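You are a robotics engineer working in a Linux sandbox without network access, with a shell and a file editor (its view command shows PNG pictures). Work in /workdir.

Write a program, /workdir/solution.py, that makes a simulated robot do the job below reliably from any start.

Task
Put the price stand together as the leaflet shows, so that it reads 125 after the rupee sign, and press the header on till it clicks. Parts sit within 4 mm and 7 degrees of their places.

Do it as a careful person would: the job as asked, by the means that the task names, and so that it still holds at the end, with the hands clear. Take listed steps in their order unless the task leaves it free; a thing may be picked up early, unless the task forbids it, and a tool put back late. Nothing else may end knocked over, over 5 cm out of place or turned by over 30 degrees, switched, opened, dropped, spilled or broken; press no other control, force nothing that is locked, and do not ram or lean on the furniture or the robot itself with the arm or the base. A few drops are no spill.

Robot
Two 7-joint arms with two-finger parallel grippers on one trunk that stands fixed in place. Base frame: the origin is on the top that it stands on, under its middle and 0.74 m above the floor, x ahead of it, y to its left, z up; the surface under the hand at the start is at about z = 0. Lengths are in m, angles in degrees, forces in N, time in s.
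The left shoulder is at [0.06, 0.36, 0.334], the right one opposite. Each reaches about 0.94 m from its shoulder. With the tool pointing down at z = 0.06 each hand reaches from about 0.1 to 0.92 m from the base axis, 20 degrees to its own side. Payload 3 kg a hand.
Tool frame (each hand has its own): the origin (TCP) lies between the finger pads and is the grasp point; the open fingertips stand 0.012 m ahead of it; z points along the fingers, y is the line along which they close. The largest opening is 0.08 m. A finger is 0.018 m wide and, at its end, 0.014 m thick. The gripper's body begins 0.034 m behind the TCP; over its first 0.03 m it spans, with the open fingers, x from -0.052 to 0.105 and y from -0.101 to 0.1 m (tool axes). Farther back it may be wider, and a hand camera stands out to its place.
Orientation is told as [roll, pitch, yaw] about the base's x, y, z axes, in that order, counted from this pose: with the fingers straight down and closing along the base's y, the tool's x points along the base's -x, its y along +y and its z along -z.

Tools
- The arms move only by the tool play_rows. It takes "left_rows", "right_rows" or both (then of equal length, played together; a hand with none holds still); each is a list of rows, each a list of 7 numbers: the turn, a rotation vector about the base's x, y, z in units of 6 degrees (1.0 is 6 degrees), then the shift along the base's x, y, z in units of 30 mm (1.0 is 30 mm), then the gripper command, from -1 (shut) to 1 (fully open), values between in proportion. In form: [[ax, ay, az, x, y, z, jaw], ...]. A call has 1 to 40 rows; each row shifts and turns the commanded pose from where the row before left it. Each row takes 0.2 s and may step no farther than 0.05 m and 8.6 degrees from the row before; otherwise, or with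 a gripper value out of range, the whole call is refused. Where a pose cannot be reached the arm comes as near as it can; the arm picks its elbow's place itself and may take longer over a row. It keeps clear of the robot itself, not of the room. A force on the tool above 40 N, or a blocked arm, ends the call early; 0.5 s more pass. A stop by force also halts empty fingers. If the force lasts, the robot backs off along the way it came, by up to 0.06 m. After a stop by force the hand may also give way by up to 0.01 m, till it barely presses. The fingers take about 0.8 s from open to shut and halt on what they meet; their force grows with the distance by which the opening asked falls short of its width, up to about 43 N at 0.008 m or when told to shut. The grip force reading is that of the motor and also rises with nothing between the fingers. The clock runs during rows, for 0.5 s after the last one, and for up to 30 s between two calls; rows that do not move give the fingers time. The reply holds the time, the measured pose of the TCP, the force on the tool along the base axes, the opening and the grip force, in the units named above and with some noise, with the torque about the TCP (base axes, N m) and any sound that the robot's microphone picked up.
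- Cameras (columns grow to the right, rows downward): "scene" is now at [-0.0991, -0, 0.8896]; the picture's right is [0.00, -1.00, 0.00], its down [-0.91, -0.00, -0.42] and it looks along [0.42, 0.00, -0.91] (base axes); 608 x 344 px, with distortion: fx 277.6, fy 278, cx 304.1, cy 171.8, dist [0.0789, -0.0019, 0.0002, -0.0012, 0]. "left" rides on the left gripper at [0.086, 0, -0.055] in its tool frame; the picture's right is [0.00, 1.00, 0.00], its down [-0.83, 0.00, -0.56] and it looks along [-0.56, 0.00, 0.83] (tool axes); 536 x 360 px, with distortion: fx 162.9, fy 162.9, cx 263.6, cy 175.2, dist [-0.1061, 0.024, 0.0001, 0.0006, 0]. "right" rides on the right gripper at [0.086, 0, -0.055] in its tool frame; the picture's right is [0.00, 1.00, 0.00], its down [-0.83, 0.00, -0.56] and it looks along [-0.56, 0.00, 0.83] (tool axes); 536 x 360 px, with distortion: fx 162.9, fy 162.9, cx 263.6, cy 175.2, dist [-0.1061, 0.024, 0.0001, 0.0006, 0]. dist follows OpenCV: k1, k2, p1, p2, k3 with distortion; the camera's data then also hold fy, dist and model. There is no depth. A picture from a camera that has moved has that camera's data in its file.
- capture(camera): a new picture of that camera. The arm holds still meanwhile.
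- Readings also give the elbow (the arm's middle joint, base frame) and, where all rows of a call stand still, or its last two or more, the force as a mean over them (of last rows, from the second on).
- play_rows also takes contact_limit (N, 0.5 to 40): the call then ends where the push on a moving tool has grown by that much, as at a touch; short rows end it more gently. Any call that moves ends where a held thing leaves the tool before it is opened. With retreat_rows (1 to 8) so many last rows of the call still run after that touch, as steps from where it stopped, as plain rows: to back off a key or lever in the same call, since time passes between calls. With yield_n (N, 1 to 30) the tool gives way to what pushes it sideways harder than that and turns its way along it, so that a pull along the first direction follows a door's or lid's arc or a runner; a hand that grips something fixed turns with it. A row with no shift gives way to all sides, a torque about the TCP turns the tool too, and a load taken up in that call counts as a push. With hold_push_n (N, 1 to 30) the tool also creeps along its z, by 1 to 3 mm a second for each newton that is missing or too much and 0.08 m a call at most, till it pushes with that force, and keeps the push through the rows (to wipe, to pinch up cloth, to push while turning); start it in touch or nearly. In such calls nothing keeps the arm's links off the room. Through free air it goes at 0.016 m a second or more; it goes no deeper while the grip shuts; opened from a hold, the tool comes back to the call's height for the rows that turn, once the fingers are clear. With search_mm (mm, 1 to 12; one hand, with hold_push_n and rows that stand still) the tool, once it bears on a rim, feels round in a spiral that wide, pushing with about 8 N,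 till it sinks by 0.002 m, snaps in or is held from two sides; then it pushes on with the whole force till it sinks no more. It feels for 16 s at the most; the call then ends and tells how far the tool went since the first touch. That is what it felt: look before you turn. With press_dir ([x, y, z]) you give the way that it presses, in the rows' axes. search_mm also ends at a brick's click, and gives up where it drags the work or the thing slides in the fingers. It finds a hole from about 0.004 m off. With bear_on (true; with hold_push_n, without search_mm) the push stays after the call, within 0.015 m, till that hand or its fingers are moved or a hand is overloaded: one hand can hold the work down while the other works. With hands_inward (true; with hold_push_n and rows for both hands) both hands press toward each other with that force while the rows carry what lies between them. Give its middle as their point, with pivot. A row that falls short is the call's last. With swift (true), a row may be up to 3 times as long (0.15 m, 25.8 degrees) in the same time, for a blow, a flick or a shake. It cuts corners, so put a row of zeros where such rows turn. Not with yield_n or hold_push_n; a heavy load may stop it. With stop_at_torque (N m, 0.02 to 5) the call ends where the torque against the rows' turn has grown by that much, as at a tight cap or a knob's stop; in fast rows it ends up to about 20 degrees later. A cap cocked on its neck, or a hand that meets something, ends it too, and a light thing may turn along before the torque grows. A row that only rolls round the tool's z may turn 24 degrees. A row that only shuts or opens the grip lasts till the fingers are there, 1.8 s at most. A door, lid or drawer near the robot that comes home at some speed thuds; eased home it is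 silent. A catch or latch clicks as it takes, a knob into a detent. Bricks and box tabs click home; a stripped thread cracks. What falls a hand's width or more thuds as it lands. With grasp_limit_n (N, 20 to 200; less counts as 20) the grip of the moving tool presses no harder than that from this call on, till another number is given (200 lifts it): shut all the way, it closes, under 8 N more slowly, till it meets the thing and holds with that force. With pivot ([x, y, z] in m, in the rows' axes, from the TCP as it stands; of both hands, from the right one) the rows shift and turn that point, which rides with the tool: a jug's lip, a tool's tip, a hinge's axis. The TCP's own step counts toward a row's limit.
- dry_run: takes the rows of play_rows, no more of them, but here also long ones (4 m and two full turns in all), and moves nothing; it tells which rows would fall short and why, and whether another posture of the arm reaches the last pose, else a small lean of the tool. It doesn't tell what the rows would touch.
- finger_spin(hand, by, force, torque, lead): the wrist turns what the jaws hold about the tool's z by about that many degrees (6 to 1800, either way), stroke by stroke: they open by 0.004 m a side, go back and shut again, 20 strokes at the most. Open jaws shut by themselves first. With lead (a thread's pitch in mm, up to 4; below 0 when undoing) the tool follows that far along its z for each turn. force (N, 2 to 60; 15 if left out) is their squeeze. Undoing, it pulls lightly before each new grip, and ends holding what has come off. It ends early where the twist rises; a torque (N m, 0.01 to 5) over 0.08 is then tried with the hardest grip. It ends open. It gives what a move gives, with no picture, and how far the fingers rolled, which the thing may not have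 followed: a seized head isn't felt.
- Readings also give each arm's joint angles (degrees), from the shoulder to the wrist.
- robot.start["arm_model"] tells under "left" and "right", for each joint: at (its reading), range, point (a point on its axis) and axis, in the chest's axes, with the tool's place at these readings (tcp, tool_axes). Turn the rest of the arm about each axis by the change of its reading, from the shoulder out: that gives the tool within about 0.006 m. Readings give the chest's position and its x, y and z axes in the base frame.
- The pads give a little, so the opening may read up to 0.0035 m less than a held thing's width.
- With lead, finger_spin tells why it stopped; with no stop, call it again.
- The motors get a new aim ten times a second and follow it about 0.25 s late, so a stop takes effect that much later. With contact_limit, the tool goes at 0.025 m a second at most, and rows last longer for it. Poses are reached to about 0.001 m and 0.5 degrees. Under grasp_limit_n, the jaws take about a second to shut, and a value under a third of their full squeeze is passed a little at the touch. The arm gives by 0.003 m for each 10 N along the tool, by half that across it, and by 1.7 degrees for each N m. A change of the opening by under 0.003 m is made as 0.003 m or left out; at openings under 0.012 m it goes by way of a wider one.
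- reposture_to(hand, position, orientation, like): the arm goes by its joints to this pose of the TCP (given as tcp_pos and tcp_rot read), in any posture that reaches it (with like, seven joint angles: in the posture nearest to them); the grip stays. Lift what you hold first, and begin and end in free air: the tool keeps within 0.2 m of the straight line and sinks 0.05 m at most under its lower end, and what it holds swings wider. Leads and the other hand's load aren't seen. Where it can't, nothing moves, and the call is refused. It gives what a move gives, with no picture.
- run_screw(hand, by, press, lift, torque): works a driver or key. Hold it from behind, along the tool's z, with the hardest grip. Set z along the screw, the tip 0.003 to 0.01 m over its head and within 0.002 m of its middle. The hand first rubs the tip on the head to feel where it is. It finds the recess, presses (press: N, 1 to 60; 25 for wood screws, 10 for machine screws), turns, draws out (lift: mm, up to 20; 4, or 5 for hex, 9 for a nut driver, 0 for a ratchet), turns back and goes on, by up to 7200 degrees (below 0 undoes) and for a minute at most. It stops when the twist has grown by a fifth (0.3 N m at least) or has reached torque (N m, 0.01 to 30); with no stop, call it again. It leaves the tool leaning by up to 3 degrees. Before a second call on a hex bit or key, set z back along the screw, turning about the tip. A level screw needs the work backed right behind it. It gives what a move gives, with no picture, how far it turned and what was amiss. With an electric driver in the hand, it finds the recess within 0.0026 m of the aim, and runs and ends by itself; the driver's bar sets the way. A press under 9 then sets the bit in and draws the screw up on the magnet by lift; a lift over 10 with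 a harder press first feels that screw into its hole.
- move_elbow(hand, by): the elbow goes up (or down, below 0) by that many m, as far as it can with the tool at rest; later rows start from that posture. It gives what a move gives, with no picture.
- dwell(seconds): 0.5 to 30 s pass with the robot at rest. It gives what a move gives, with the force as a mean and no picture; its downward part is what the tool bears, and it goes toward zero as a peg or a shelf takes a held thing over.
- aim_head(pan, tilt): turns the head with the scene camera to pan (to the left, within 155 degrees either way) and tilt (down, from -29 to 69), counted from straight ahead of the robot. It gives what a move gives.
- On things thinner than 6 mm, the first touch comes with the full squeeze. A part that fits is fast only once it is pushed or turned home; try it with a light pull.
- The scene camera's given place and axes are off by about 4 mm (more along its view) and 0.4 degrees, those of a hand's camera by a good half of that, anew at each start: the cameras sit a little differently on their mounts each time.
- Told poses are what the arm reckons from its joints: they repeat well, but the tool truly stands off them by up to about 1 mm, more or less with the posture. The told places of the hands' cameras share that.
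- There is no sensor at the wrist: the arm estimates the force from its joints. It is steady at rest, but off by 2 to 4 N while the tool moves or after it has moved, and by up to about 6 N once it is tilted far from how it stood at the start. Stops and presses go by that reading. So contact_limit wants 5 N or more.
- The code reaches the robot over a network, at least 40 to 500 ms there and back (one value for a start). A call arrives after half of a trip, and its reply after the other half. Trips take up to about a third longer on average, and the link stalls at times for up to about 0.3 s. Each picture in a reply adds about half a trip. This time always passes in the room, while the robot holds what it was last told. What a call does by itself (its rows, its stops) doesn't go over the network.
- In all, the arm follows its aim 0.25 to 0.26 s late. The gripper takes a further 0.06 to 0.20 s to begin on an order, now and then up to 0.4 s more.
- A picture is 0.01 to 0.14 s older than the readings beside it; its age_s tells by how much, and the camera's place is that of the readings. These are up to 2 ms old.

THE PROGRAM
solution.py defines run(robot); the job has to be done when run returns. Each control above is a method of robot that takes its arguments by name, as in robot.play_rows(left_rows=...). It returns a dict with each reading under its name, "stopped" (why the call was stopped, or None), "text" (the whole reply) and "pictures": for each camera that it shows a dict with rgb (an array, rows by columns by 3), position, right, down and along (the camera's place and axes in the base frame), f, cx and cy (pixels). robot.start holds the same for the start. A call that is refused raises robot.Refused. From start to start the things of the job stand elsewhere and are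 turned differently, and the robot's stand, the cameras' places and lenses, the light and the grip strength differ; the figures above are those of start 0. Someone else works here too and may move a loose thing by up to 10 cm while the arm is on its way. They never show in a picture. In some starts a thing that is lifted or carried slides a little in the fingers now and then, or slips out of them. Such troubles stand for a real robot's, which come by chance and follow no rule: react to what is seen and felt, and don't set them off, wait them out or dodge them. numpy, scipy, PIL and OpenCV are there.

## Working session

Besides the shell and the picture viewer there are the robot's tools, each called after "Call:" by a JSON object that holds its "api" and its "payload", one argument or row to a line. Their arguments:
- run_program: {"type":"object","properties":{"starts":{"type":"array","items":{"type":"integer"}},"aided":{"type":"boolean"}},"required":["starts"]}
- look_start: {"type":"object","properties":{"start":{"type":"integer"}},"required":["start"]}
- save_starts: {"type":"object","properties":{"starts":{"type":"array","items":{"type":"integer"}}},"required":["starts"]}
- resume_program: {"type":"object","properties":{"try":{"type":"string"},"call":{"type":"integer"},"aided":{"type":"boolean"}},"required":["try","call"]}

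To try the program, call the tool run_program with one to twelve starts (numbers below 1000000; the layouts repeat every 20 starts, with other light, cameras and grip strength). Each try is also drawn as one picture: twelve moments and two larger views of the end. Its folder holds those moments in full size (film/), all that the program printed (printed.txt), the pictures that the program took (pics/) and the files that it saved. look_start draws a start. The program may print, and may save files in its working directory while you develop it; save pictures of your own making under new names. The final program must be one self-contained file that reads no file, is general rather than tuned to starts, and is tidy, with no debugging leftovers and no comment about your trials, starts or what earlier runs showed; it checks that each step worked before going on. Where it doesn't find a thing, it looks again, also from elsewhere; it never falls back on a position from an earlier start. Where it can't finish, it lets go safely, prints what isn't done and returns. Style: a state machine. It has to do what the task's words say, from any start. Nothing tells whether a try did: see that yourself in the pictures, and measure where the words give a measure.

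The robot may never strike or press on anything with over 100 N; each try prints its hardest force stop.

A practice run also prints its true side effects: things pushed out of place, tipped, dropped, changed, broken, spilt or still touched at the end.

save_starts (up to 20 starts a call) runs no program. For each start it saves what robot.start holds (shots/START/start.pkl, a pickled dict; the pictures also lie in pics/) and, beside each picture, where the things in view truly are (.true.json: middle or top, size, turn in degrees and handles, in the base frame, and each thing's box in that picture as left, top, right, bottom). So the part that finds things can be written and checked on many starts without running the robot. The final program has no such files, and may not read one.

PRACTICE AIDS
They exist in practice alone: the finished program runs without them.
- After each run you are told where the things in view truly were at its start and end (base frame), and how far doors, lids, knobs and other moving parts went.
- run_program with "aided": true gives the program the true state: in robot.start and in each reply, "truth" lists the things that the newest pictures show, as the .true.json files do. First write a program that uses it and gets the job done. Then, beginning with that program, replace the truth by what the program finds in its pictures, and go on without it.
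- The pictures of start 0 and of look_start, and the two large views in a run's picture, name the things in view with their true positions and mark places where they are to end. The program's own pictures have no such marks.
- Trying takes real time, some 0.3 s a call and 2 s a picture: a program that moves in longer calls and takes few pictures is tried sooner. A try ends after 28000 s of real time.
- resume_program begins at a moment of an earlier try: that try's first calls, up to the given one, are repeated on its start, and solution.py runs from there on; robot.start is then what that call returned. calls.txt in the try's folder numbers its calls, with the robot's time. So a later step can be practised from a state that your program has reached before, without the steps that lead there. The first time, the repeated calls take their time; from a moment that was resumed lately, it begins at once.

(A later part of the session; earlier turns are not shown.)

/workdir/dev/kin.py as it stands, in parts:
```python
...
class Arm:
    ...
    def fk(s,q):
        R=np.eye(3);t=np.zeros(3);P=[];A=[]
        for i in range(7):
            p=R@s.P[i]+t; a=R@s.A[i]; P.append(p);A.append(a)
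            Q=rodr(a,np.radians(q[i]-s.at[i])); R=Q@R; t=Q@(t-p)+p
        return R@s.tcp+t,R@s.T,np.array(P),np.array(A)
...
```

View /tmp/m2.png

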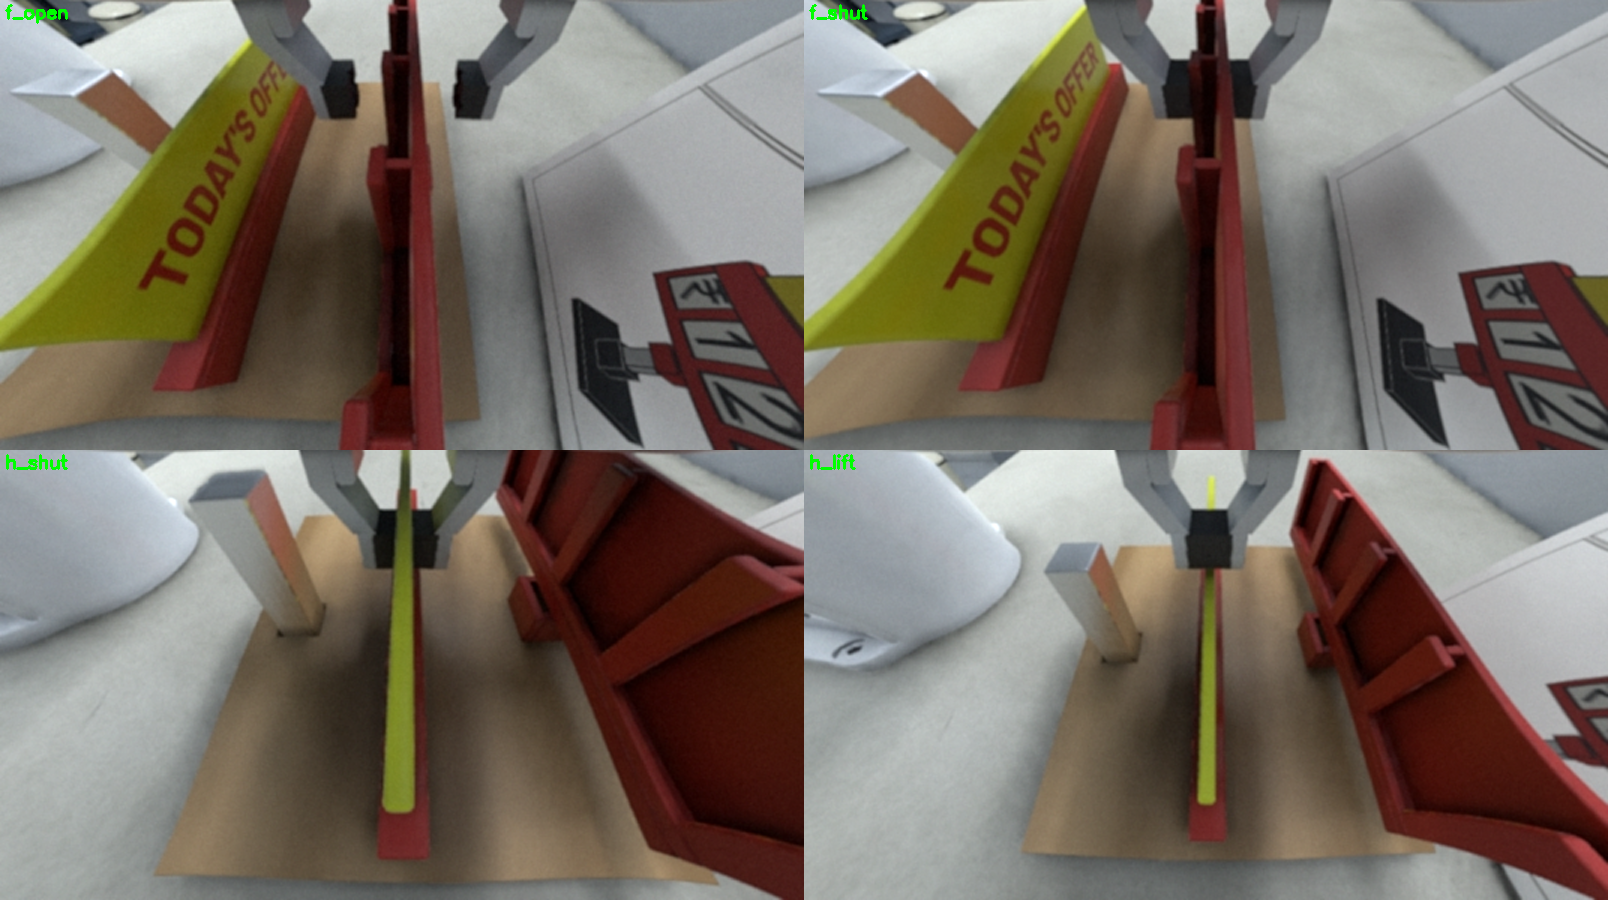

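View /tmp/m3.png

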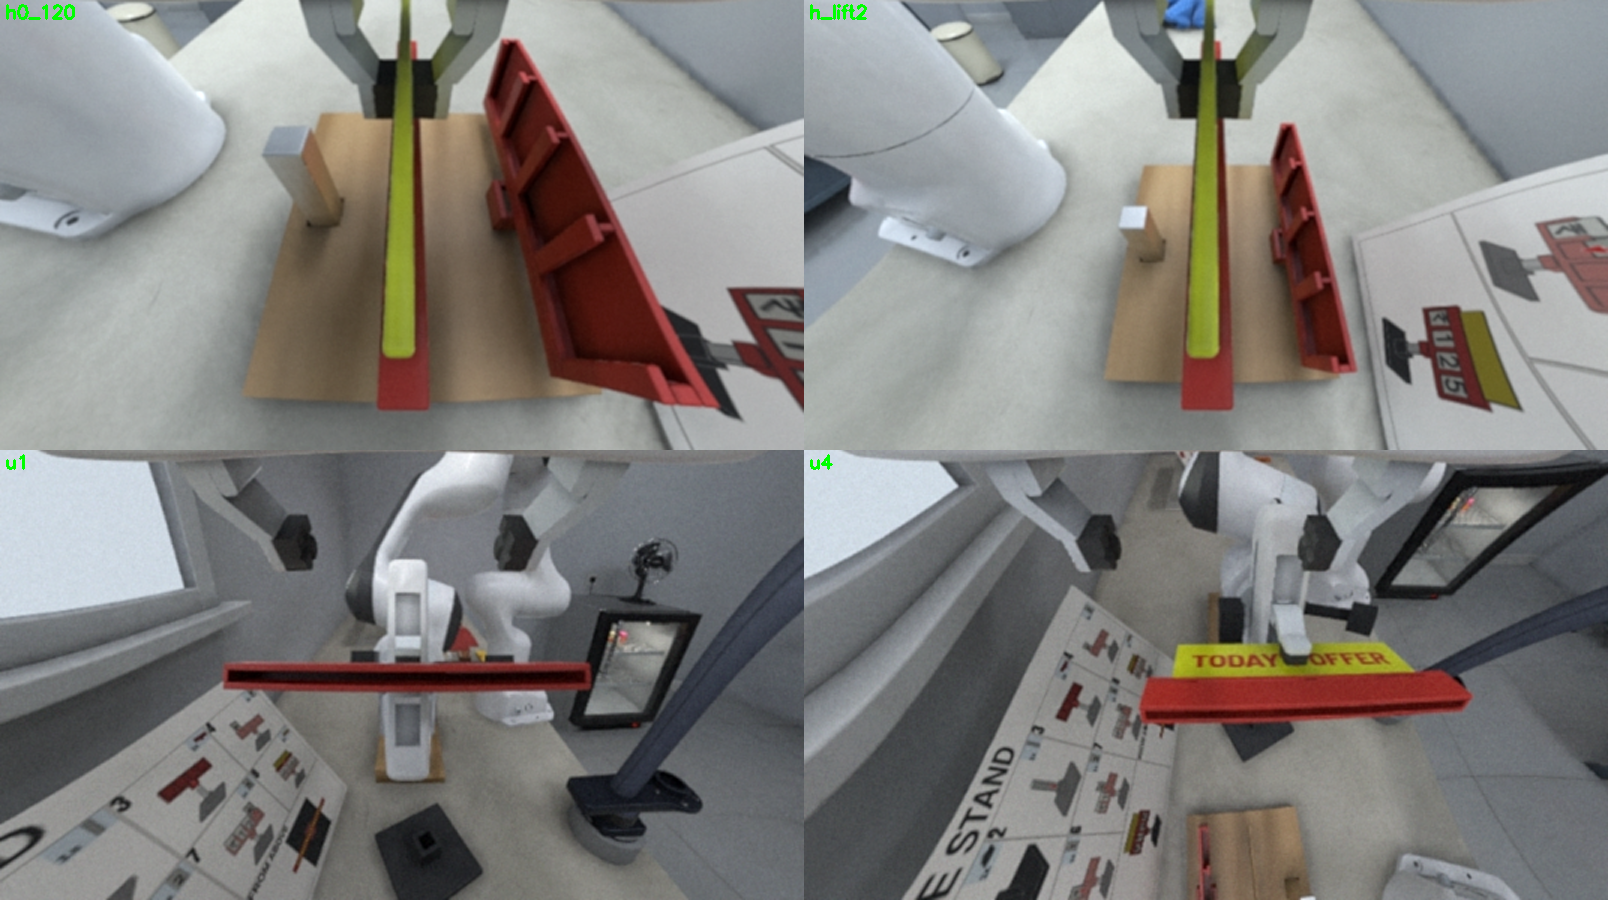

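View /tmp/m4.png

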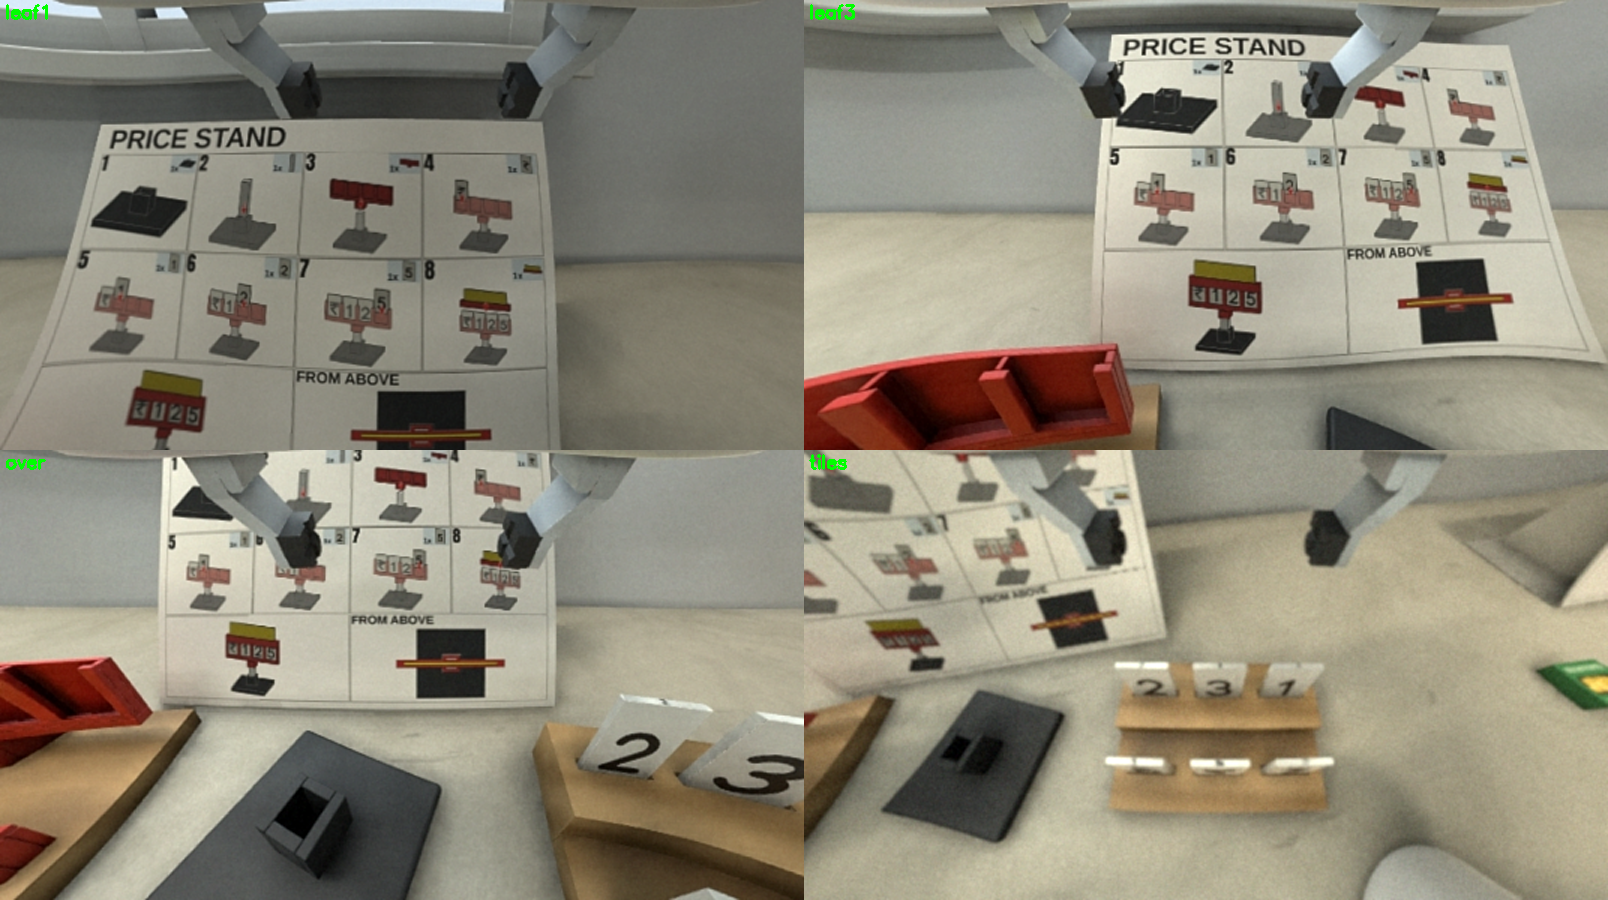

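```bash
cd /workdir; python - <<'E'
import json,glob,numpy as np,pickle
for k in range(20):
    T={}
    for f in glob.glob(f'shots/{k}/pics/*.true.json'):
        for t in json.load(open(f))['things']: T[t['name']]=t
    def s(n):
        if n not in T: return '   -   '*3
        t=T[n]; return '%.3f %6.3f %4d'%(t['centre'][0],t['centre'][1],t['yaw']+90)
    print(k,'|foot',s('price stand foot'),'|board',s('parts holder'),'|rack',s('tile holder'),'|leaf',s('price stand leaflet'),[n for n in T if n not in('price stand foot','parts holder','tile holder','price stand leaflet','square stem','price frame','offer header') and 'tile' not in n])
s=pickle.load(open('shots/0/start.pkl','rb'))
print(s.keys()); print({k:v for k,v in s['pictures']['left'].items() if k!='rgb'}); print(s['arm_model']['left']); print(s['text'])
E
```

```text
0 |foot 0.293  0.029   67 |board 0.281  0.277    7 |rack 0.269 -0.219  -12 |leaf 0.502  0.031    0 []
1 |foot 0.280  0.079  224 |board 0.332  0.329    5 |rack 0.316 -0.162   -3 |leaf 0.582  0.102   -1 []
2 |foot 0.226  0.000  258 |board 0.232  0.258   -3 |rack 0.213 -0.209   -1 |leaf 0.473 -0.008   -4 []
3 |foot 0.356  0.098  179 |board 0.334  0.303   -5 |rack 0.316 -0.164   -3 |leaf 0.587  0.153    9 []
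4 |foot 0.302  0.027   27 |board 0.331  0.301    3 |rack 0.325 -0.205    0 |leaf 0.559  0.112   -4 []
5 |foot 0.289  0.059  126 |board 0.285  0.333    7 |rack 0.265 -0.158   -4 |leaf 0.531  0.049   -1 []
6 |foot 0.318  0.035   78 |board 0.284  0.264    5 |rack    -      -      -    |leaf 0.526  0.019    2 []
7 |foot 0.314  0.045   15 |board 0.330  0.305    0 |rack 0.328 -0.160    1 |leaf 0.588  0.018    7 []
8 |foot 0.303 -0.032  248 |board 0.329  0.250   13 |rack 0.326 -0.255    7 |leaf 0.566 -0.057    0 []
9 |foot 0.263  0.100  111 |board 0.326  0.349   -4 |rack 0.330 -0.105    4 |leaf 0.583  0.220    6 []
10 |foot 0.361  0.108  -30 |board 0.332  0.403  -12 |rack 0.325 -0.107   -2 |leaf 0.580  0.200    4 []
11 |foot 0.246  0.025   39 |board 0.275  0.269   15 |rack 0.252 -0.214  -11 |leaf 0.536  0.003   -3 []
12 |foot 0.229  0.008  141 |board 0.278  0.260    6 |rack 0.280 -0.208   -3 |leaf 0.514 -0.014    0 []
13 |foot 0.327 -0.042  -47 |board 0.333  0.204  -10 |rack 0.310 -0.262   -4 |leaf 0.587  0.043   -5 []
14 |foot 0.295  0.051   88 |board 0.284  0.298    3 |rack 0.270 -0.163   -6 |leaf 0.526  0.114   -3 []
15 |foot 0.198  0.027   41 |board 0.226  0.273   -6 |rack 0.217 -0.206    2 |leaf 0.485  0.057   -7 []
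16 |foot 0.309 -0.032  -30 |board 0.327  0.232   15 |rack 0.328 -0.260    1 |leaf 0.563 -0.040   -1 []
17 |foot 0.286  0.063  -75 |board 0.328  0.304   -5 |rack 0.299 -0.164   -8 |leaf 0.583  0.134   -8 []
18 |foot 0.163 -0.038  166 |board    -      -      -    |rack 0.212 -0.262   -5 |leaf 0.431 -0.125   -1 []
19 |foot 0.215  0.057  170 |board 0.275  0.270    5 |rack 0.269 -0.214   -1 |leaf 0.514  0.102    5 []
dict_keys(['stopped', 'text', 't', 'left_tcp_pos', 'left_tcp_rot', 'left_contact_force', 'left_moment', 'left_width', 'left_grasp_force', 'left_joint angles', 'left_elbow', 'right_tcp_pos', 'right_tcp_rot', 'right_contact_force', 'right_moment', 'right_width', 'right_grasp_force', 'right_joint angles', 'right_elbow', 'chest position', 'chest axes', 'head pan, tilt', 'pictures', 'arm_model'])
{'position': array([0.4312, 0.2142, 0.3237]), 'right': array([-5.e-04,  1.e+00, -8.e-04]), 'down': array([8.271e-01, 8.000e-04, 5.621e-01]), 'along': array([ 5.621e-01, -5.000e-04, -8.271e-01]), 'f': 162.9, 'cx': 263.6, 'cy': 175.2, 'fy': 162.9, 'dist': array([-1.061e-01,  2.400e-02,  1.000e-04,  6.000e-04,  0.000e+00]), 'model': 'radial', 'age_s': 0.025}
{'at': [12.89, -7.03, 4.75, 136.56, 0.76, 50.45, 17.17], 'range': [[-164.0, 164.0], [-99.0, 99.0], [-164.0, 164.0], [6.0, 174.0], [-164.0, 164.0], [-33.0, 179.0], [-209.0, 119.0]], 'point': [[0.06, 0.36, 0.0], [0.06, 0.36, 0.0], [0.0223, 0.3686, 0.3137], [0.1003, 0.3438, 0.3237], [0.4332, 0.2401, 0.1428], [0.4332, 0.2401, 0.1428], [0.5173, 0.2142, 0.0358]], 'axis': [[0.0, 0.0, -1.0], [0.223, 0.9748, 0.0], [0.1193, -0.0273, -0.9925], [0.3024, 0.9531, 0.0101], [-0.7369, 0.227, 0.6367], [0.2943, 0.9557, -0.0001], [-0.0001, 0.0001, 1.0]], 'slides': [False, False, False, False, False, False, False], 'tcp': [0.5173, 0.2142, -0.0642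], 'tool_axes': [[-1.0, -0.0009, -0.0001], [-0.0009, 1.0, -0.0001], [0.0001, -0.0001, -1.0]]}
t: 0.0
left_tcp_pos: [0.5171, 0.2143, 0.2698]
left_tcp_rot: [0.0, 0.0, 0.1]
left_contact_force: [0.0, 0.0, 0.0]
left_moment: [0.0, 0.0, 0.0]
left_width: 0.08
left_grasp_force: 0.2
left_joint angles: [12.9, -7.0, 4.8, 136.6, 0.8, 50.4, 17.2]
left_elbow: [0.1, 0.3439, 0.658]
right_tcp_pos: [0.5734, -0.2403, 0.3429]
right_tcp_rot: [0.0, 0.1, 0.0]
right_contact_force: [0.0, 0.0, 0.0]
right_moment: [0.0, 0.0, 0.0]
right_width: 0.08
right_grasp_force: 0.0
right_joint angles: [7.0, -3.9, 6.0, 121.5, 0.5, 62.5, 12.7]
right_elbow: [0.1191, -0.344, 0.6549]
chest position: [-0.0001, 0.0, 0.334]
chest axes: [[1.0, 0.0004, 0.0], [-0.0004, 1.0, 0.0], [0.0, 0.0, 1.0]]
head pan, tilt: [0.0, 65.2]
```

```bash
cd /workdir; cat runs/007_start4/printed.txt | cut -c1-260; cat runs/007_start4/calls.txt | head -30 | cut -c1-200; python - <<'E'
import cv2,numpy as np
ims=[cv2.resize(cv2.imread(f'shots/{k}/pics/000_scene.png'),(400,226)) for k in range(20)]
cv2.imwrite('/tmp/all.png',np.vstack([np.hstack(ims[i:i+4]) for i in range(0,20,4)]))
E
```

```text
left go [0.5689 0.2123 0.38  ] err [-0.1 -0.6  0.3] 0.14 t 1.1 stop None F [-1.5, -0.1, -0.6] w 0.0802 J [11.1, -5.0, 5.0, 117.2, 0.5, 67.7, 15.8] []
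left go [0.41   0.2123 0.38  ] err [ 2.   0.  -0.7] 0.0 t 3.6 stop None F [0.3, 0.0, -1.2] w 0.0802 J [14.1, -31.8, 7.5, 142.4, 4.2, 69.2, 18.9] []
right go [ 0.4951 -0.2497  0.38  ] err [-0.3 -0.4  0.4] 0.1 t 5.0 stop None F [-0.9, -1.9, -0.9] w 0.0802 J [8.4, -19.3, 5.2, 131.9, 1.8, 67.2, 12.7] []
right go [ 0.41   -0.2497  0.38  ] err [-0.3 -0.1 -0.6] 0.22 t 6.5 stop None F [-0.1, -0.7, -0.6] w 0.0802 J [10.2, -34.7, 6.3, 144.6, 3.8, 69.7, 14.2] []
  ik True [-57. -36.  -0. 145.  -0.  70.  -0.]
left jump [0.2545 0.6629 0.38  ] err [ 0.7 -0.2 -0.5] 0.28 t 9.7 stop None J [-57.1, -35.7, -0.2, 145.5, 0.1, 70.0, -0.2]
  ik True [-134.  -36.    0.  145.    0.   70.    0.]
left jump [-0.19  0.62  0.38] err [ 0.8  0.1 -0.4] 0.22 t 13.6 stop None J [-130.1, -35.6, -3.1, 145.3, -1.9, 70.5, 1.9]
  ik True [ 57.  -3.  -0. 136.  -0.  48.  12.]
right jump [0.33 0.05 0.25] err [-0.4 -0.2  0.2] 0.14 t 16.1 stop None J [53.8, -3.6, 2.8, 135.9, 0.3, 47.5, 11.4]
right go [0.3215 0.3009 0.13  ] err [-0.4  0.8 -0.4] 0.42 t 18.4 stop None F [-0.6, -1.2, -0.9] w 0.0285 J [61.2, 42.7, 9.1, 86.3, -7.9, 52.1, -20.1] []
right go [0.3215 0.3009 0.07  ] err [0.5 0.1 0.3] 0.36 t 19.6 stop None F [-0.9, -1.5, 1.4] w 0.0285 J [61.3, 48.1, 8.7, 86.5, -9.0, 45.8, -19.5] []
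grip -1 t 21.1 None w 0.0042 gf 29.4 F [-0.8, -1.2, 0.4] [0.3218, 0.3008, 0.0702]
right go [0.3215 0.3009 0.08  ] err [ 0.4 -0.4 -0.5] 0.33 t 22.2 stop None F [-0.4, -1.0, -1.1] w 0.0042 J [61.1, 47.0, 8.8, 86.9, -8.9, 46.4, -19.5] []
[([0.322, 0.301, 0.062], -87.0, 0)]
right go [0.3215 0.3009 0.09  ] err [-0.3  0.6 -0.2] 0.4 t 24.1 stop None F [-0.8, 0.0, -1.4] w 0.0042 J [61.2, 46.4, 9.0, 86.1, -8.8, 48.5, -19.5] []
[([0.322, 0.301, 0.072], -87.0, 1)]
right go [0.3215 0.3009 0.1   ] err [ 0.7 -0.5  0.6] 0.37 t 26.0 stop None F [-1.2, -0.3, -1.9] w 0.0042 J [60.7, 45.1, 9.4, 86.9, -8.4, 48.6, -19.9] []
[([0.322, 0.301, 0.083], -87.0, 0)]
right go [0.3215 0.3009 0.12  ] err [-1.   0.2  0.1] 0.52 t 27.8 stop None F [-0.2, -0.9, -1.7] w 0.0042 J [61.0, 43.2, 9.3, 87.1, -8.8, 50.3, -19.3] []
[([0.321, 0.301, 0.103], -87.0, 1)]
right go [0.3215 0.3009 0.2   ] err [ 1.1 -0.6 -0.4] 0.32 t 29.7 stop None F [-0.7, -1.4, -2.4] w 0.0042 J [59.6, 36.7, 10.9, 85.7, -7.3, 58.3, -20.6] []
right go [0.33 0.   0.3 ] err [-1.3  0.3 -0.5] 0.17 t 32.8 stop None F [0.3, -0.3, -0.9] w 0.0042 J [50.3, -14.6, 2.9, 139.9, 0.7, 54.7, 7.6] []
right go [0.33 0.   0.36] err [ 0.7  0.6 -0.3] 0.3 t 36.0 stop None F [-2.5, 1.6, -1.4] w 0.0042 J [70.2, -32.5, -20.6, 156.4, 78.8, 25.4, -18.6] []
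right go [0.33 0.08 0.36] err [-0.1 -0.1  0.6] 0.14 t 38.5 stop None F [-0.5, -0.2, -3.0] w 0.0042 J [83.6, -1.7, -41.6, 154.0, 136.7, 94.9, -70.8] []
  ik True [-17. -47.  -0. 142.  -0.  85. -47.]
left jump [0.35 0.45 0.45] err [ 0.3 -0.3  0. ] 0.2 t 42.7 stop None J [-17.0, -46.9, -0.1, 142.2, -0.1, 84.7, -47.2]
left go [0.33 0.2  0.48] err [-0.4 -0.7  0.2] 0.1 t 45.6 stop None F [0.2, 0.4, 0.0] w 0.0802 J [16.7, -53.5, -3.8, 147.8, 31.4, 78.1, -80.4] []
left go [0.33 0.13 0.45] err [ 1.   1.5 -0.3] 0.19 t 47.5 stop None F [0.1, 0.4, 0.2] w 0.0802 J [19.6, -49.4, 4.7, 150.4, 38.4, 68.4, -78.0] []
left go [0.39 0.13 0.45] err [-0.2 -0.9  0.3] 0.2 t 50.1 stop None F [-0.4, 0.5, -0.8] w 0.0802 J [19.2, -38.0, 2.5, 143.2, 37.6, 65.6, -81.6] []
left go [0.39 0.11 0.45] err [-0.6  0.4  0.4] 0.13 t 52.4 stop None F [-0.1, 0.2, -0.9] w 0.0802 J [14.9, -31.3, 14.8, 132.2, 17.2, 74.2, -66.0] []
left go [0.39 0.08 0.46] err [-0.1 -0.4  0. ] 0.42 t 54.2 stop None F [0.6, 0.8, -0.1] w 0.0802 J [14.0, -25.0, 21.6, 123.4, 9.0, 80.3, -58.2] []
left go [0.39 0.02 0.46] err [ 0.  -0.5  0. ] 0.17 t 56.3 stop None F [0.1, 1.2, 0.9] w 0.0802 J [15.1, -18.0, 26.6, 116.9, 8.2, 79.4, -50.9] []
[([0.33, 0.095, 0.368], -180.0, 115)] [0.3295, 0.0798, 0.3603]
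1 1.1 s play_rows
2 3.6 s play_rows
3 5.0 s play_rows
4 6.5 s play_rows
5 9.7 s reposture_to
6 13.6 s reposture_to
7 16.1 s reposture_to
8 18.4 s play_rows
9 19.6 s play_rows
10 21.1 s play_rows
11 22.2 s play_rows
12 22.6 s capture
13 24.1 s play_rows
14 24.5 s capture
15 26.0 s play_rows
16 26.3 s capture
17 27.8 s play_rows
18 28.2 s capture
19 29.7 s play_rows
20 30.1 s capture
21 32.8 s play_rows
22 36.0 s play_rows
23 38.5 s play_rows
24 42.7 s reposture_to
25 45.6 s play_rows
26 46.0 s capture
27 47.5 s play_rows
28 47.9 s capture
29 50.1 s play_rows
30 50.5 s capture
```

View /tmp/all.png

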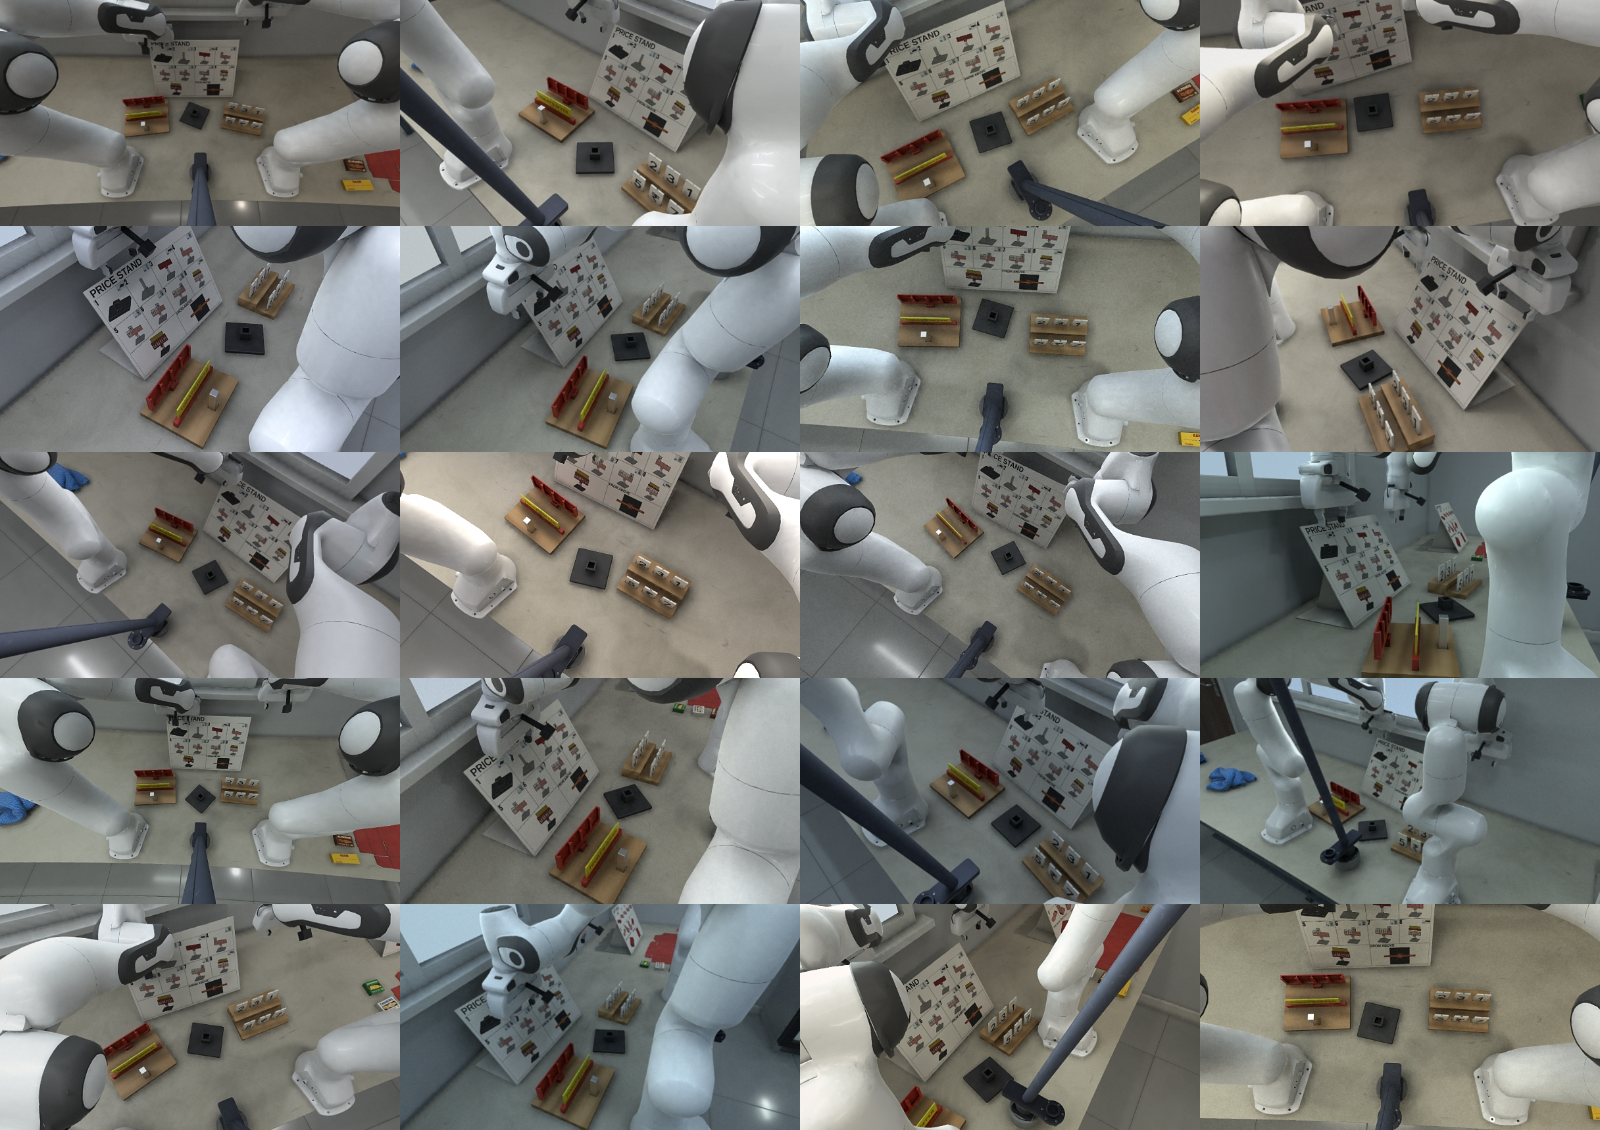

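```bash
cd /workdir
cat > dev/p1_geo.py <<'E'
"""Put the price stand together: stem, frame, the tiles for "rupee 1 2 5", then the header.

The hand cameras find the foot and the two holders by colour. Box models of the parts are
then fitted to the edges in the pictures, the held part and its seat together, and the part
is fed in under a force limit. The state machine in Job checks every step.
"""
import itertools

import cv2
import numpy as np
from numpy.linalg import inv, norm
from scipy.optimize import linear_sum_assignment
from scipy.spatial.transform import Rotation

MM = 0.001
DEG = np.pi / 180


# ---------------------------------------------------------------- poses (4 x 4 matrices)

def pose(at=(0, 0, 0), yaw=0.0, pitch=0.0, roll=0.0):
    matrix = np.eye(4)
    matrix[:3, :3] = Rotation.from_euler("xyz", [roll, pitch, yaw], degrees=True).as_matrix()
    matrix[:3, 3] = at
    return matrix


FINGERS_DOWN = np.diag([-1.0, 1.0, -1.0, 1.0])


def hand_pose(at, yaw, lean=0.0):
    """Fingers down; a positive lean tips the hand toward the side of its camera."""
    return pose(at, yaw, -lean) @ FINGERS_DOWN


def nudge(change):
    """The pose for a shift and a rotation vector."""
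    matrix = np.eye(4)
    matrix[:3, :3] = cv2.Rodrigues(np.asarray(change[3:], float))[0]
    matrix[:3, 3] = change[:3]
    return matrix


def shifted(matrix, by):
    return pose(by) @ matrix


def raised(matrix, height):
    """The same pose, at this height at least."""
    return shifted(matrix, (0, 0, max(0.0, height - matrix[2, 3])))


def difference(start, goal):
    """Shift and rotation vector from one pose to another, in the base's axes."""
    turn = Rotation.from_matrix(goal[:3, :3] @ start[:3, :3].T).as_rotvec()
    return np.r_[goal[:3, 3] - start[:3, 3], turn]


def advanced(matrix, change):
    result = nudge(np.r_[0, 0, 0, change[3:]]) @ matrix
    result[:3, 3] = matrix[:3, 3] + change[:3]
    return result


def carry(matrix, points):
    return np.asarray(points) @ matrix[:3, :3].T + matrix[:3, 3]


def heading(matrix):
    return np.degrees(np.arctan2(matrix[1, 0], matrix[0, 0]))


def wrap(angle, period=360.0):
    return (angle + period / 2) % period - period / 2


def spread(x, y, z, roll, pitch, yaw):
    """Standard deviations of a pose, given in millimetres and degrees."""
    return np.array([x * MM, y * MM, z * MM, roll * DEG, pitch * DEG, yaw * DEG])


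E
cat > /tmp/fk.py <<'E'
import sys,pickle; sys.path.insert(0,'dev')
from kin import *
s=pickle.load(open('shots/0/start.pkl','rb')); a=Arm(s,'left')
for q2,q4 in[(-36,145),(-20,145),(-10,140),(-5,135),(0,135),(0,130),(-10,135),(5,125)]:
    p,R,P,A=a.fk([0,q2,0,q4,0,180-q4-q2,0]); print(q2,q4,np.round(p-[.06,.36,0],3),np.round(R[:,2],2))
E
python /tmp/fk.py; time python dev/dims.py | tail -22
```

```text
-36 145 [0.359 0.    0.384] [ 0.  0. -1.]
-20 145 [0.419 0.    0.3  ] [ 0.  0. -1.]
-10 140 [0.461 0.    0.269] [ 0.  0. -1.]
-5 135 [0.49  0.    0.265] [ 0.  0. -1.]
0 135 [0.5  0.   0.23] [ 0.  0. -1.]
0 130 [0.517 0.    0.259] [ 0.  0. -1.]
-10 135 [0.476 0.    0.3  ] [ 0.  0. -1.]
5 125 [0.545 0.    0.251] [ 0.  0. -1.]
frame [396.432 304.946  18.   ] 2.88
header [321.499 300.899  18.   ] 2.88
board [331.535 301.475   0.   ] 2.9
stem [263.165 298.122   6.   ] 1.85
foot [301.988  25.78    0.   ] 27.28
{'fL': '98.97(0.05)', 'fT': '6.77(0.02)', 'fs': '3.26(0.03)', 'fe': '3.38(0.11)', 'fp': '48.44(0.08)', 'fd': '1.35(0.08)', 'fl': '5.29(0.07)', 'fle': '7.37(0.09)', 'fH': '77.32(0.10)', 'fb': '20.17(0.11)', 'ff': '27.40(0.24)', 'flow': '32.43(0.15)', 'so': '14.82(0.06)', 'si': '10.78(0.11)', 'sh': '19.41(0.27)', 'ph': '62.33(0.04)', 'pt': '11.29(0.11)', 'po': '16.46(0.11)', 'pi': '10.37(0.09)', 'pH': '45.38(0.19)', 'hL': '98.61(0.10)', 'hT': '6.95(0.03)', 'hh': '24.71(0.09)', 'yL': '84.80(0.09)', 'yT': '1.86(0.02)', 'yH': '69.16(0.09)', 'bz': '17.32(0.09)', 'bx': '95.30(0.07)', 'by': '110.20(0.08)', 'st': '9.62(0.03)', 'sH': '84.32(0.13)', 'bias': '-0.06(0.01)'}
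0 2729 med 0.95 0.19
1 2634 med 0.168 0.127
2 2580 med 0.123 0.121
3 3023 med 0.124 0.121
4 3052 med 0.119 0.118
5 3076 med 0.119 0.12
mount [-0.888  0.65  -2.631] [-0.118 -0.038 -0.04 ] sd [0.392 0.359 0.483]
view rms [0.185 0.105 0.109] [0.018 0.014 0.014]
rack [ 324.006 -205.8      0.   ] 0.04
t0 [ 289.078 -269.659    8.   ] -0.05
t1 [ 289.136 -205.78     8.   ] 0.06
t2 [ 289.085 -141.731    8.   ] 0.02
t3 [ 359.195 -269.863   30.   ] -0.02
t4 [ 359.149 -205.874   30.   ] -0.13
t5 [ 359.181 -141.864   30.   ] 0.02
{'tw': '21.76(0.05)', 'tt': '2.45(0.03)', 'tH': '69.36(0.49)', 'kz': '16.21(0.51)', 'kz2': '38.35(0.52)', 'kx': '69.85(0.08)', 'ky': '100.00(0.05)', 'kstep': '-0.09(0.09)', 'bias': '-0.02(0.03)'}
real	0m19.106s
user	0m20.982s
sys	0m0.303s
```

```bash
cd /workdir; cat > dev/p2_arm.py <<'E'
# ---------------------------------------------------------------- the arms

TRAVEL = 0.30       # height of the TCP between places
MOUNT_SPREAD = spread(2.5, 2.5, 2.5, 0.3, 0.3, 0.3)


def camera_pose(picture):
    matrix = pose(picture["position"])
    axes = np.array([picture["right"], picture["down"], picture["along"]]).T
    matrix[:3, :3] = Rotation.from_matrix(axes).as_matrix()
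    return matrix


class Arm:
    """One arm with its gripper and its camera."""

    def __init__(self, robot, side):
        self.robot, self.side = robot, side
        self.sign = 1 if side == "left" else -1
        self.shoulder = np.add(robot.start["chest position"], robot.start["arm_model"][side]["point"][1])
        self.note(robot.start)
        self.aim = self.pose.copy()
        self.jaw = 1.0
        self.parked = False
        self.told_mount = inv(self.pose) @ camera_pose(robot.start["pictures"][side])
        self.mount_error = np.zeros(6)
        self.mount_doubt = np.diag(MOUNT_SPREAD ** 2)

    def note(self, reply):
        roll, pitch, yaw = reply[self.side + "_tcp_rot"]
        self.pose = pose(reply[self.side + "_tcp_pos"], yaw, pitch, roll) @ FINGERS_DOWN
        self.width = reply[self.side + "_width"]
        self.force = np.array(reply[self.side + "_contact_force"])
        self.stopped = reply["stopped"]
        self.text = reply["text"]

    def row(self, change):
        return [float(v) for v in np.r_[change[3:] / (6 * DEG), change[:3] / 0.03, self.jaw]]

    def rows_through(self, goals, step, turn):
        """Rows along straight lines through these poses, no longer than step and turn."""
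        rows, start = [], self.aim
        for goal in goals:
            change = difference(start, goal)
            count = int(np.ceil(max(norm(change[:3]) / step, norm(change[3:]) / (turn * DEG), 1e-3)))
            rows += [self.row(change / count)] * count
            start = goal
        return rows

    def play(self, rows, **options):
        """Play rows and keep track of the commanded pose. False if the arm was stopped."""
        for first in range(0, len(rows), 40):
            batch = rows[first:first + 40]
            self.note(self.robot.play_rows(**{self.side + "_rows": batch}, **options))
            for row in batch:
                self.aim = advanced(self.aim, np.r_[np.multiply(row[3:6], 0.03), np.multiply(row[:3], 6 * DEG)])
            if self.stopped or "hold_push_n" in options or norm(self.aim[:3, 3] - self.pose[:3, 3]) > 0.008:
                self.aim = self.pose.copy()
            if self.stopped:
                return False
        return True

    def move(self, *goals, step=0.035, turn=7.0, **options):
        """Go through these poses. True if the last one was reached."""
        went = self.play(self.rows_through(goals, step, turn), **options)
        return went and norm(goals[-1][:3, 3] - self.pose[:3, 3]) < 0.008

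    def can_follow(self, *goals):
        rows = self.rows_through(goals, 0.05, 15.0)
        if len(rows) > 40:
            rows = self.rows_through(goals, 0.15, 40.0)
        try:
            return "every row is in reach" in self.robot.dry_run(**{self.side + "_rows": rows})["text"]
        except self.robot.Refused:
            return False

    def set_opening(self, width):
        self.jaw = float(np.clip(width / 0.04 - 1, -1, 1))

    def grip(self, width):
        self.set_opening(width)
        self.play([self.row(np.zeros(6))])

    def bearing(self, at):
        return np.degrees(np.arctan2(at[1] - self.shoulder[1], at[0] - self.shoulder[0]))

    def wrist_turn(self, tool):
        """About where the last joint stands with the elbow up."""
        return self.sign * wrap(heading(tool @ FINGERS_DOWN) - self.bearing(tool[:3, 3]))

    def strain(self, tool):
        """0 for a pose in the middle of the arm's range, 1 and more where it cannot be held."""
        flange = tool[:3, 3] - 0.207 * tool[:3, 2] - self.shoulder
        outward = flange - tool[:3, 2] * (flange @ tool[:3, 2])
        stretch = norm(flange - 0.088 * outward / norm(outward))
        return max(abs(stretch - 0.468) / 0.235, abs(self.wrist_turn(tool) + 20) / 130)

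    def swing(self, bearing, radius, height):
        """Turn the whole arm about its shoulder, with the elbow up."""
        at = self.shoulder + radius * np.array([np.cos(bearing * DEG), np.sin(bearing * DEG), 0])
        at[2] = height
        like = [-self.sign * bearing, -36 + 230 * (radius - 0.36), 0, 140, 0, 65, 0]
        self.note(self.robot.reposture_to(hand=self.side, position=[float(v) for v in at],
                                          orientation=[0.0, 0.0, float(bearing)], like=[float(v) for v in like]))
        self.aim = self.pose.copy() if self.stopped else hand_pose(at, bearing)
        return not self.stopped

    def draw_in(self):
        """Up and toward the shoulder, away from whatever stands behind the work."""
        outward = self.pose[:3, 3] - self.shoulder
        outward[2] = 0
        high = shifted(raised(self.pose, 0.38), -0.02 * outward / norm(outward))
        near = shifted(high, -(norm(outward) - 0.40) * outward / norm(outward))
        return self.move(high, near)

    def park(self):
        if not self.parked:
            self.draw_in()
            for bearing, radius, height in ((0, 0.36, 0.38), (65, 0.36, 0.38), (134, 0.46, 0.33)):
                self.swing(self.sign * bearing, radius, height)
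            self.parked = True

    def unpark(self):
        if self.parked:
            for bearing in (65, 0):
                self.swing(self.sign * bearing, 0.36, 0.38)
            self.parked = False


E
cat > /tmp/collect.py <<'E'
import pickle
def run(robot):
    A={s:Arm(robot,s) for s in('left','right')}
    shots=[]
    def snap(a,name):
        r=robot.capture(camera=a.side)
        shots.append(dict(name=name,cam=a.side,pic=r['pictures'][a.side],truth=r.get('truth'),read={a.side+'_width':a.width},mount=a.told_mount))
    def rep(a,n): print(n,a.side,'err',np.round(difference(a.aim,a.pose)*[1e3,1e3,1e3,57.3,57.3,57.3],2),a.stopped,[l for l in a.text.split('\n') if l.startswith(a.side+'_joint') or l.startswith('t:')])
    A['right'].draw_in(); A['left'].park(); rep(A['left'],'park')
    for a in(A['right'],A['left']):
        a.unpark(); s=-a.sign; y0=0.03
        for i,(p,yaw) in enumerate((((0.32,y0+s*0.13,0.32),30),((0.30,y0+s*0.03,0.32),90),((0.30,y0+s*0.11,0.30),150))):
            ok=a.move(hand_pose(p,s*yaw)); rep(a,ok); snap(a,a.side[0]+str(i))
        if a.side=='right': a.park(); rep(a,'park')
    pickle.dump(dict(shots=shots,truth=robot.start.get('truth')),open('survey.pkl','wb'))
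E
cat dev/p1_geo.py dev/p2_arm.py /tmp/collect.py > solution.py
```

```text
(no output)
```

Call:
{"api": "run_program", "payload": {
  "starts": [18,22],
  "aided": true
}}

```text
start 18: the program ran to its end; ended at 44 s after 23 calls; force stops 0; side effects: none; picture: runs/008_start18/film.png
truly, at the start (base frame, m): price stand foot middle [0.163, -0.038, 0.023], turned 76.0 degrees; price frame middle [0.295, 0.236, 0.057], turned -88.0 degrees; rupee sign tile middle [0.177, -0.259, 0.043], turned -95.0 degrees; figure one tile middle [0.241, -0.329, 0.065], turned -95.0 degrees; figure two tile middle [0.252, -0.201, 0.065], turned -95.0 degrees; figure five tile middle [0.183, -0.195, 0.043], turned -95.0 degrees; offer header middle [0.22, 0.233, 0.053], turned -88.0 degrees; price stand leaflet middle [0.431, -0.125, 0.133], turned -91.0 degrees; figure three tile middle [0.247, -0.265, 0.065], turned -95.0 degrees; tile holder middle [0.212, -0.262, 0.02], turned -95.0 degrees; figure seven tile middle [0.171, -0.322, 0.043], turned -95.0 degrees
truly, at the end (base frame, m): price stand foot middle [0.163, -0.038, 0.023], turned 76.0 degrees; square stem middle [0.162, 0.231, 0.049], turned -88.0 degrees; price frame middle [0.295, 0.236, 0.057], turned -88.0 degrees; rupee sign tile middle [0.177, -0.259, 0.043], turned -95.0 degrees; figure one tile middle [0.241, -0.329, 0.065], turned -95.0 degrees; figure two tile middle [0.252, -0.201, 0.065], turned -95.0 degrees; figure five tile middle [0.183, -0.195, 0.043], turned -95.0 degrees; offer header middle [0.22, 0.233, 0.053], turned -88.0 degrees; price stand leaflet middle [0.431, -0.125, 0.133], turned -91.0 degrees; figure three tile middle [0.247, -0.265, 0.065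], turned -95.0 degrees; tile holder middle [0.212, -0.262, 0.02], turned -95.0 degrees; rakhi packet middle [-0.085, -0.725, 0.009], turned -87.0 degrees; figure seven tile middle [0.171, -0.322, 0.043], turned -95.0 degrees; parts holder middle [0.23, 0.233, 0.017], turned -88.0 degrees
park left err [-0.46  0.2  -0.1  -0.08 -0.35  0.2 ] None ['t: 10.7', 'left_joint angles: [-130.3, -14.6, -3.6, 135.0, -0.8, 59.9, 0.9]']
True right err [-0.1   0.6   0.6  -0.19  0.12  0.1 ] None ['t: 14.8', 'right_joint angles: [16.4, 9.8, 49.3, 111.8, -8.4, 62.2, 39.2]']
True right err [ 0.4  0.7  0.6  0.2 -0.  -0. ] None ['t: 17.3', 'right_joint angles: [15.7, -13.8, 42.7, 131.6, 11.0, 58.9, -38.2]']
True right err [ 0.2   0.3   1.   -0.17  0.1   0.4 ] None ['t: 19.7', 'right_joint angles: [20.5, 4.4, 44.6, 119.3, -3.6, 57.9, -83.5]']
park right err [-0.76  0.4  -0.3   0.07 -0.07  0.1 ] None ['t: 30.2', 'right_joint angles: [-129.9, -14.7, -4.0, 135.2, -1.1, 59.6, 0.7]']
True left err [-1.1  -1.2   0.1  -0.1  -0.17 -0.  ] None ['t: 38.8', 'left_joint angles: [16.3, -3.5, 43.8, 123.5, 2.8, 59.0, 28.7]']
True left err [-0.9 -1.2 -0.4 -0.2 -0.1  0. ] None ['t: 41.2', 'left_joint angles: [25.5, -21.9, 29.3, 140.8, 12.4, 58.9, -43.4]']
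True left err [-0.3  -1.7   0.4   0.17  0.1   0.  ] None ['t: 43.6', 'left_joint angles: [32.6, -6.3, 28.4, 129.9, 3.6, 55.9, -91.1]']

start 22: the program ran to its end; ended at 45 s after 23 calls; force stops 0; side effects: none; picture: runs/008_start22/film.png
truly, at the start (base frame, m): price stand foot middle [0.226, 0.0, 0.023], turned 168.0 degrees; square stem middle [0.164, 0.261, 0.049], turned -93.0 degrees; price frame middle [0.296, 0.255, 0.057], turned -93.0 degrees; rupee sign tile middle [0.178, -0.209, 0.043], turned -91.0 degrees; figure one tile middle [0.248, -0.273, 0.065], turned -91.0 degrees; figure two tile middle [0.249, -0.145, 0.065], turned -91.0 degrees; figure five tile middle [0.179, -0.145, 0.043], turned -91.0 degrees; offer header middle [0.222, 0.258, 0.053], turned -93.0 degrees; price stand leaflet middle [0.473, -0.008, 0.133], turned -94.0 degrees; figure three tile middle [0.248, -0.209, 0.065], turned -91.0 degrees; parts holder middle [0.232, 0.258, 0.017], turned -93.0 degrees; tile holder middle [0.213, -0.209, 0.02], turned -91.0 degrees; figure seven tile middle [0.178, -0.273, 0.043], turned -91.0 degrees
truly, at the end (base frame, m): price stand foot middle [0.226, 0.0, 0.023], turned 168.0 degrees; square stem middle [0.164, 0.261, 0.049], turned -93.0 degrees; price frame middle [0.296, 0.255, 0.057], turned -93.0 degrees; rupee sign tile middle [0.178, -0.209, 0.043], turned -91.0 degrees; figure one tile middle [0.248, -0.273, 0.065], turned -91.0 degrees; figure two tile middle [0.249, -0.145, 0.065], turned -91.0 degrees; figure five tile middle [0.179, -0.145, 0.043], turned -91.0 degrees; offer header middle [0.222, 0.258, 0.053], turned -93.0 degrees; figure three tile middle [0.248, -0.209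, 0.065], turned -91.0 degrees; price stand leaflet middle [0.473, -0.008, 0.133], turned -94.0 degrees; tile holder middle [0.213, -0.209, 0.02], turned -91.0 degrees; figure seven tile middle [0.178, -0.273, 0.043], turned -91.0 degrees; rakhi packet middle [-0.085, -0.675, 0.009], turned -87.0 degrees
park left err [-0.36  0.    0.1   0.14 -0.14  0.1 ] None ['t: 10.5', 'left_joint angles: [-129.7, -14.7, -4.1, 135.2, -1.0, 59.6, 0.9]']
True right err [-0.3  -0.8   0.1  -0.1   0.17 -0.3 ] None ['t: 14.3', 'right_joint angles: [25.6, 8.1, 39.3, 112.3, -5.7, 61.8, 37.7]']
True right err [ 0.3 -0.3 -0.2  0.   0.  -0. ] None ['t: 17.0', 'right_joint angles: [24.6, -12.3, 34.2, 131.9, 8.0, 58.5, -36.0]']
True right err [-0.1  -0.1  -0.1  -0.09  0.05 -0.  ] None ['t: 19.6', 'right_joint angles: [29.0, 3.8, 35.8, 119.6, -2.6, 57.5, -83.8]']
park right err [-0.26 -0.1  -0.6   0.14  0.    0.1 ] None ['t: 30.6', 'right_joint angles: [-129.6, -14.7, -4.1, 135.2, -1.3, 59.6, 1.0]']
True left err [ 0.2  -0.9   0.2   0.19  0.12 -0.1 ] None ['t: 39.2', 'left_joint angles: [16.4, -3.2, 43.6, 123.1, 2.6, 59.4, 28.5]']
True left err [ 0.5 -0.8 -0.2 -0.4  0.1 -0.3] None ['t: 41.9', 'left_joint angles: [25.4, -21.8, 29.2, 140.7, 12.5, 58.9, -44.0]']
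True left err [ 0.6  -0.8   0.4   0.04  0.14  0.1 ] None ['t: 44.5', 'left_joint angles: [32.3, -6.4, 28.5, 130.1, 3.8, 55.7, -91.5]']
```

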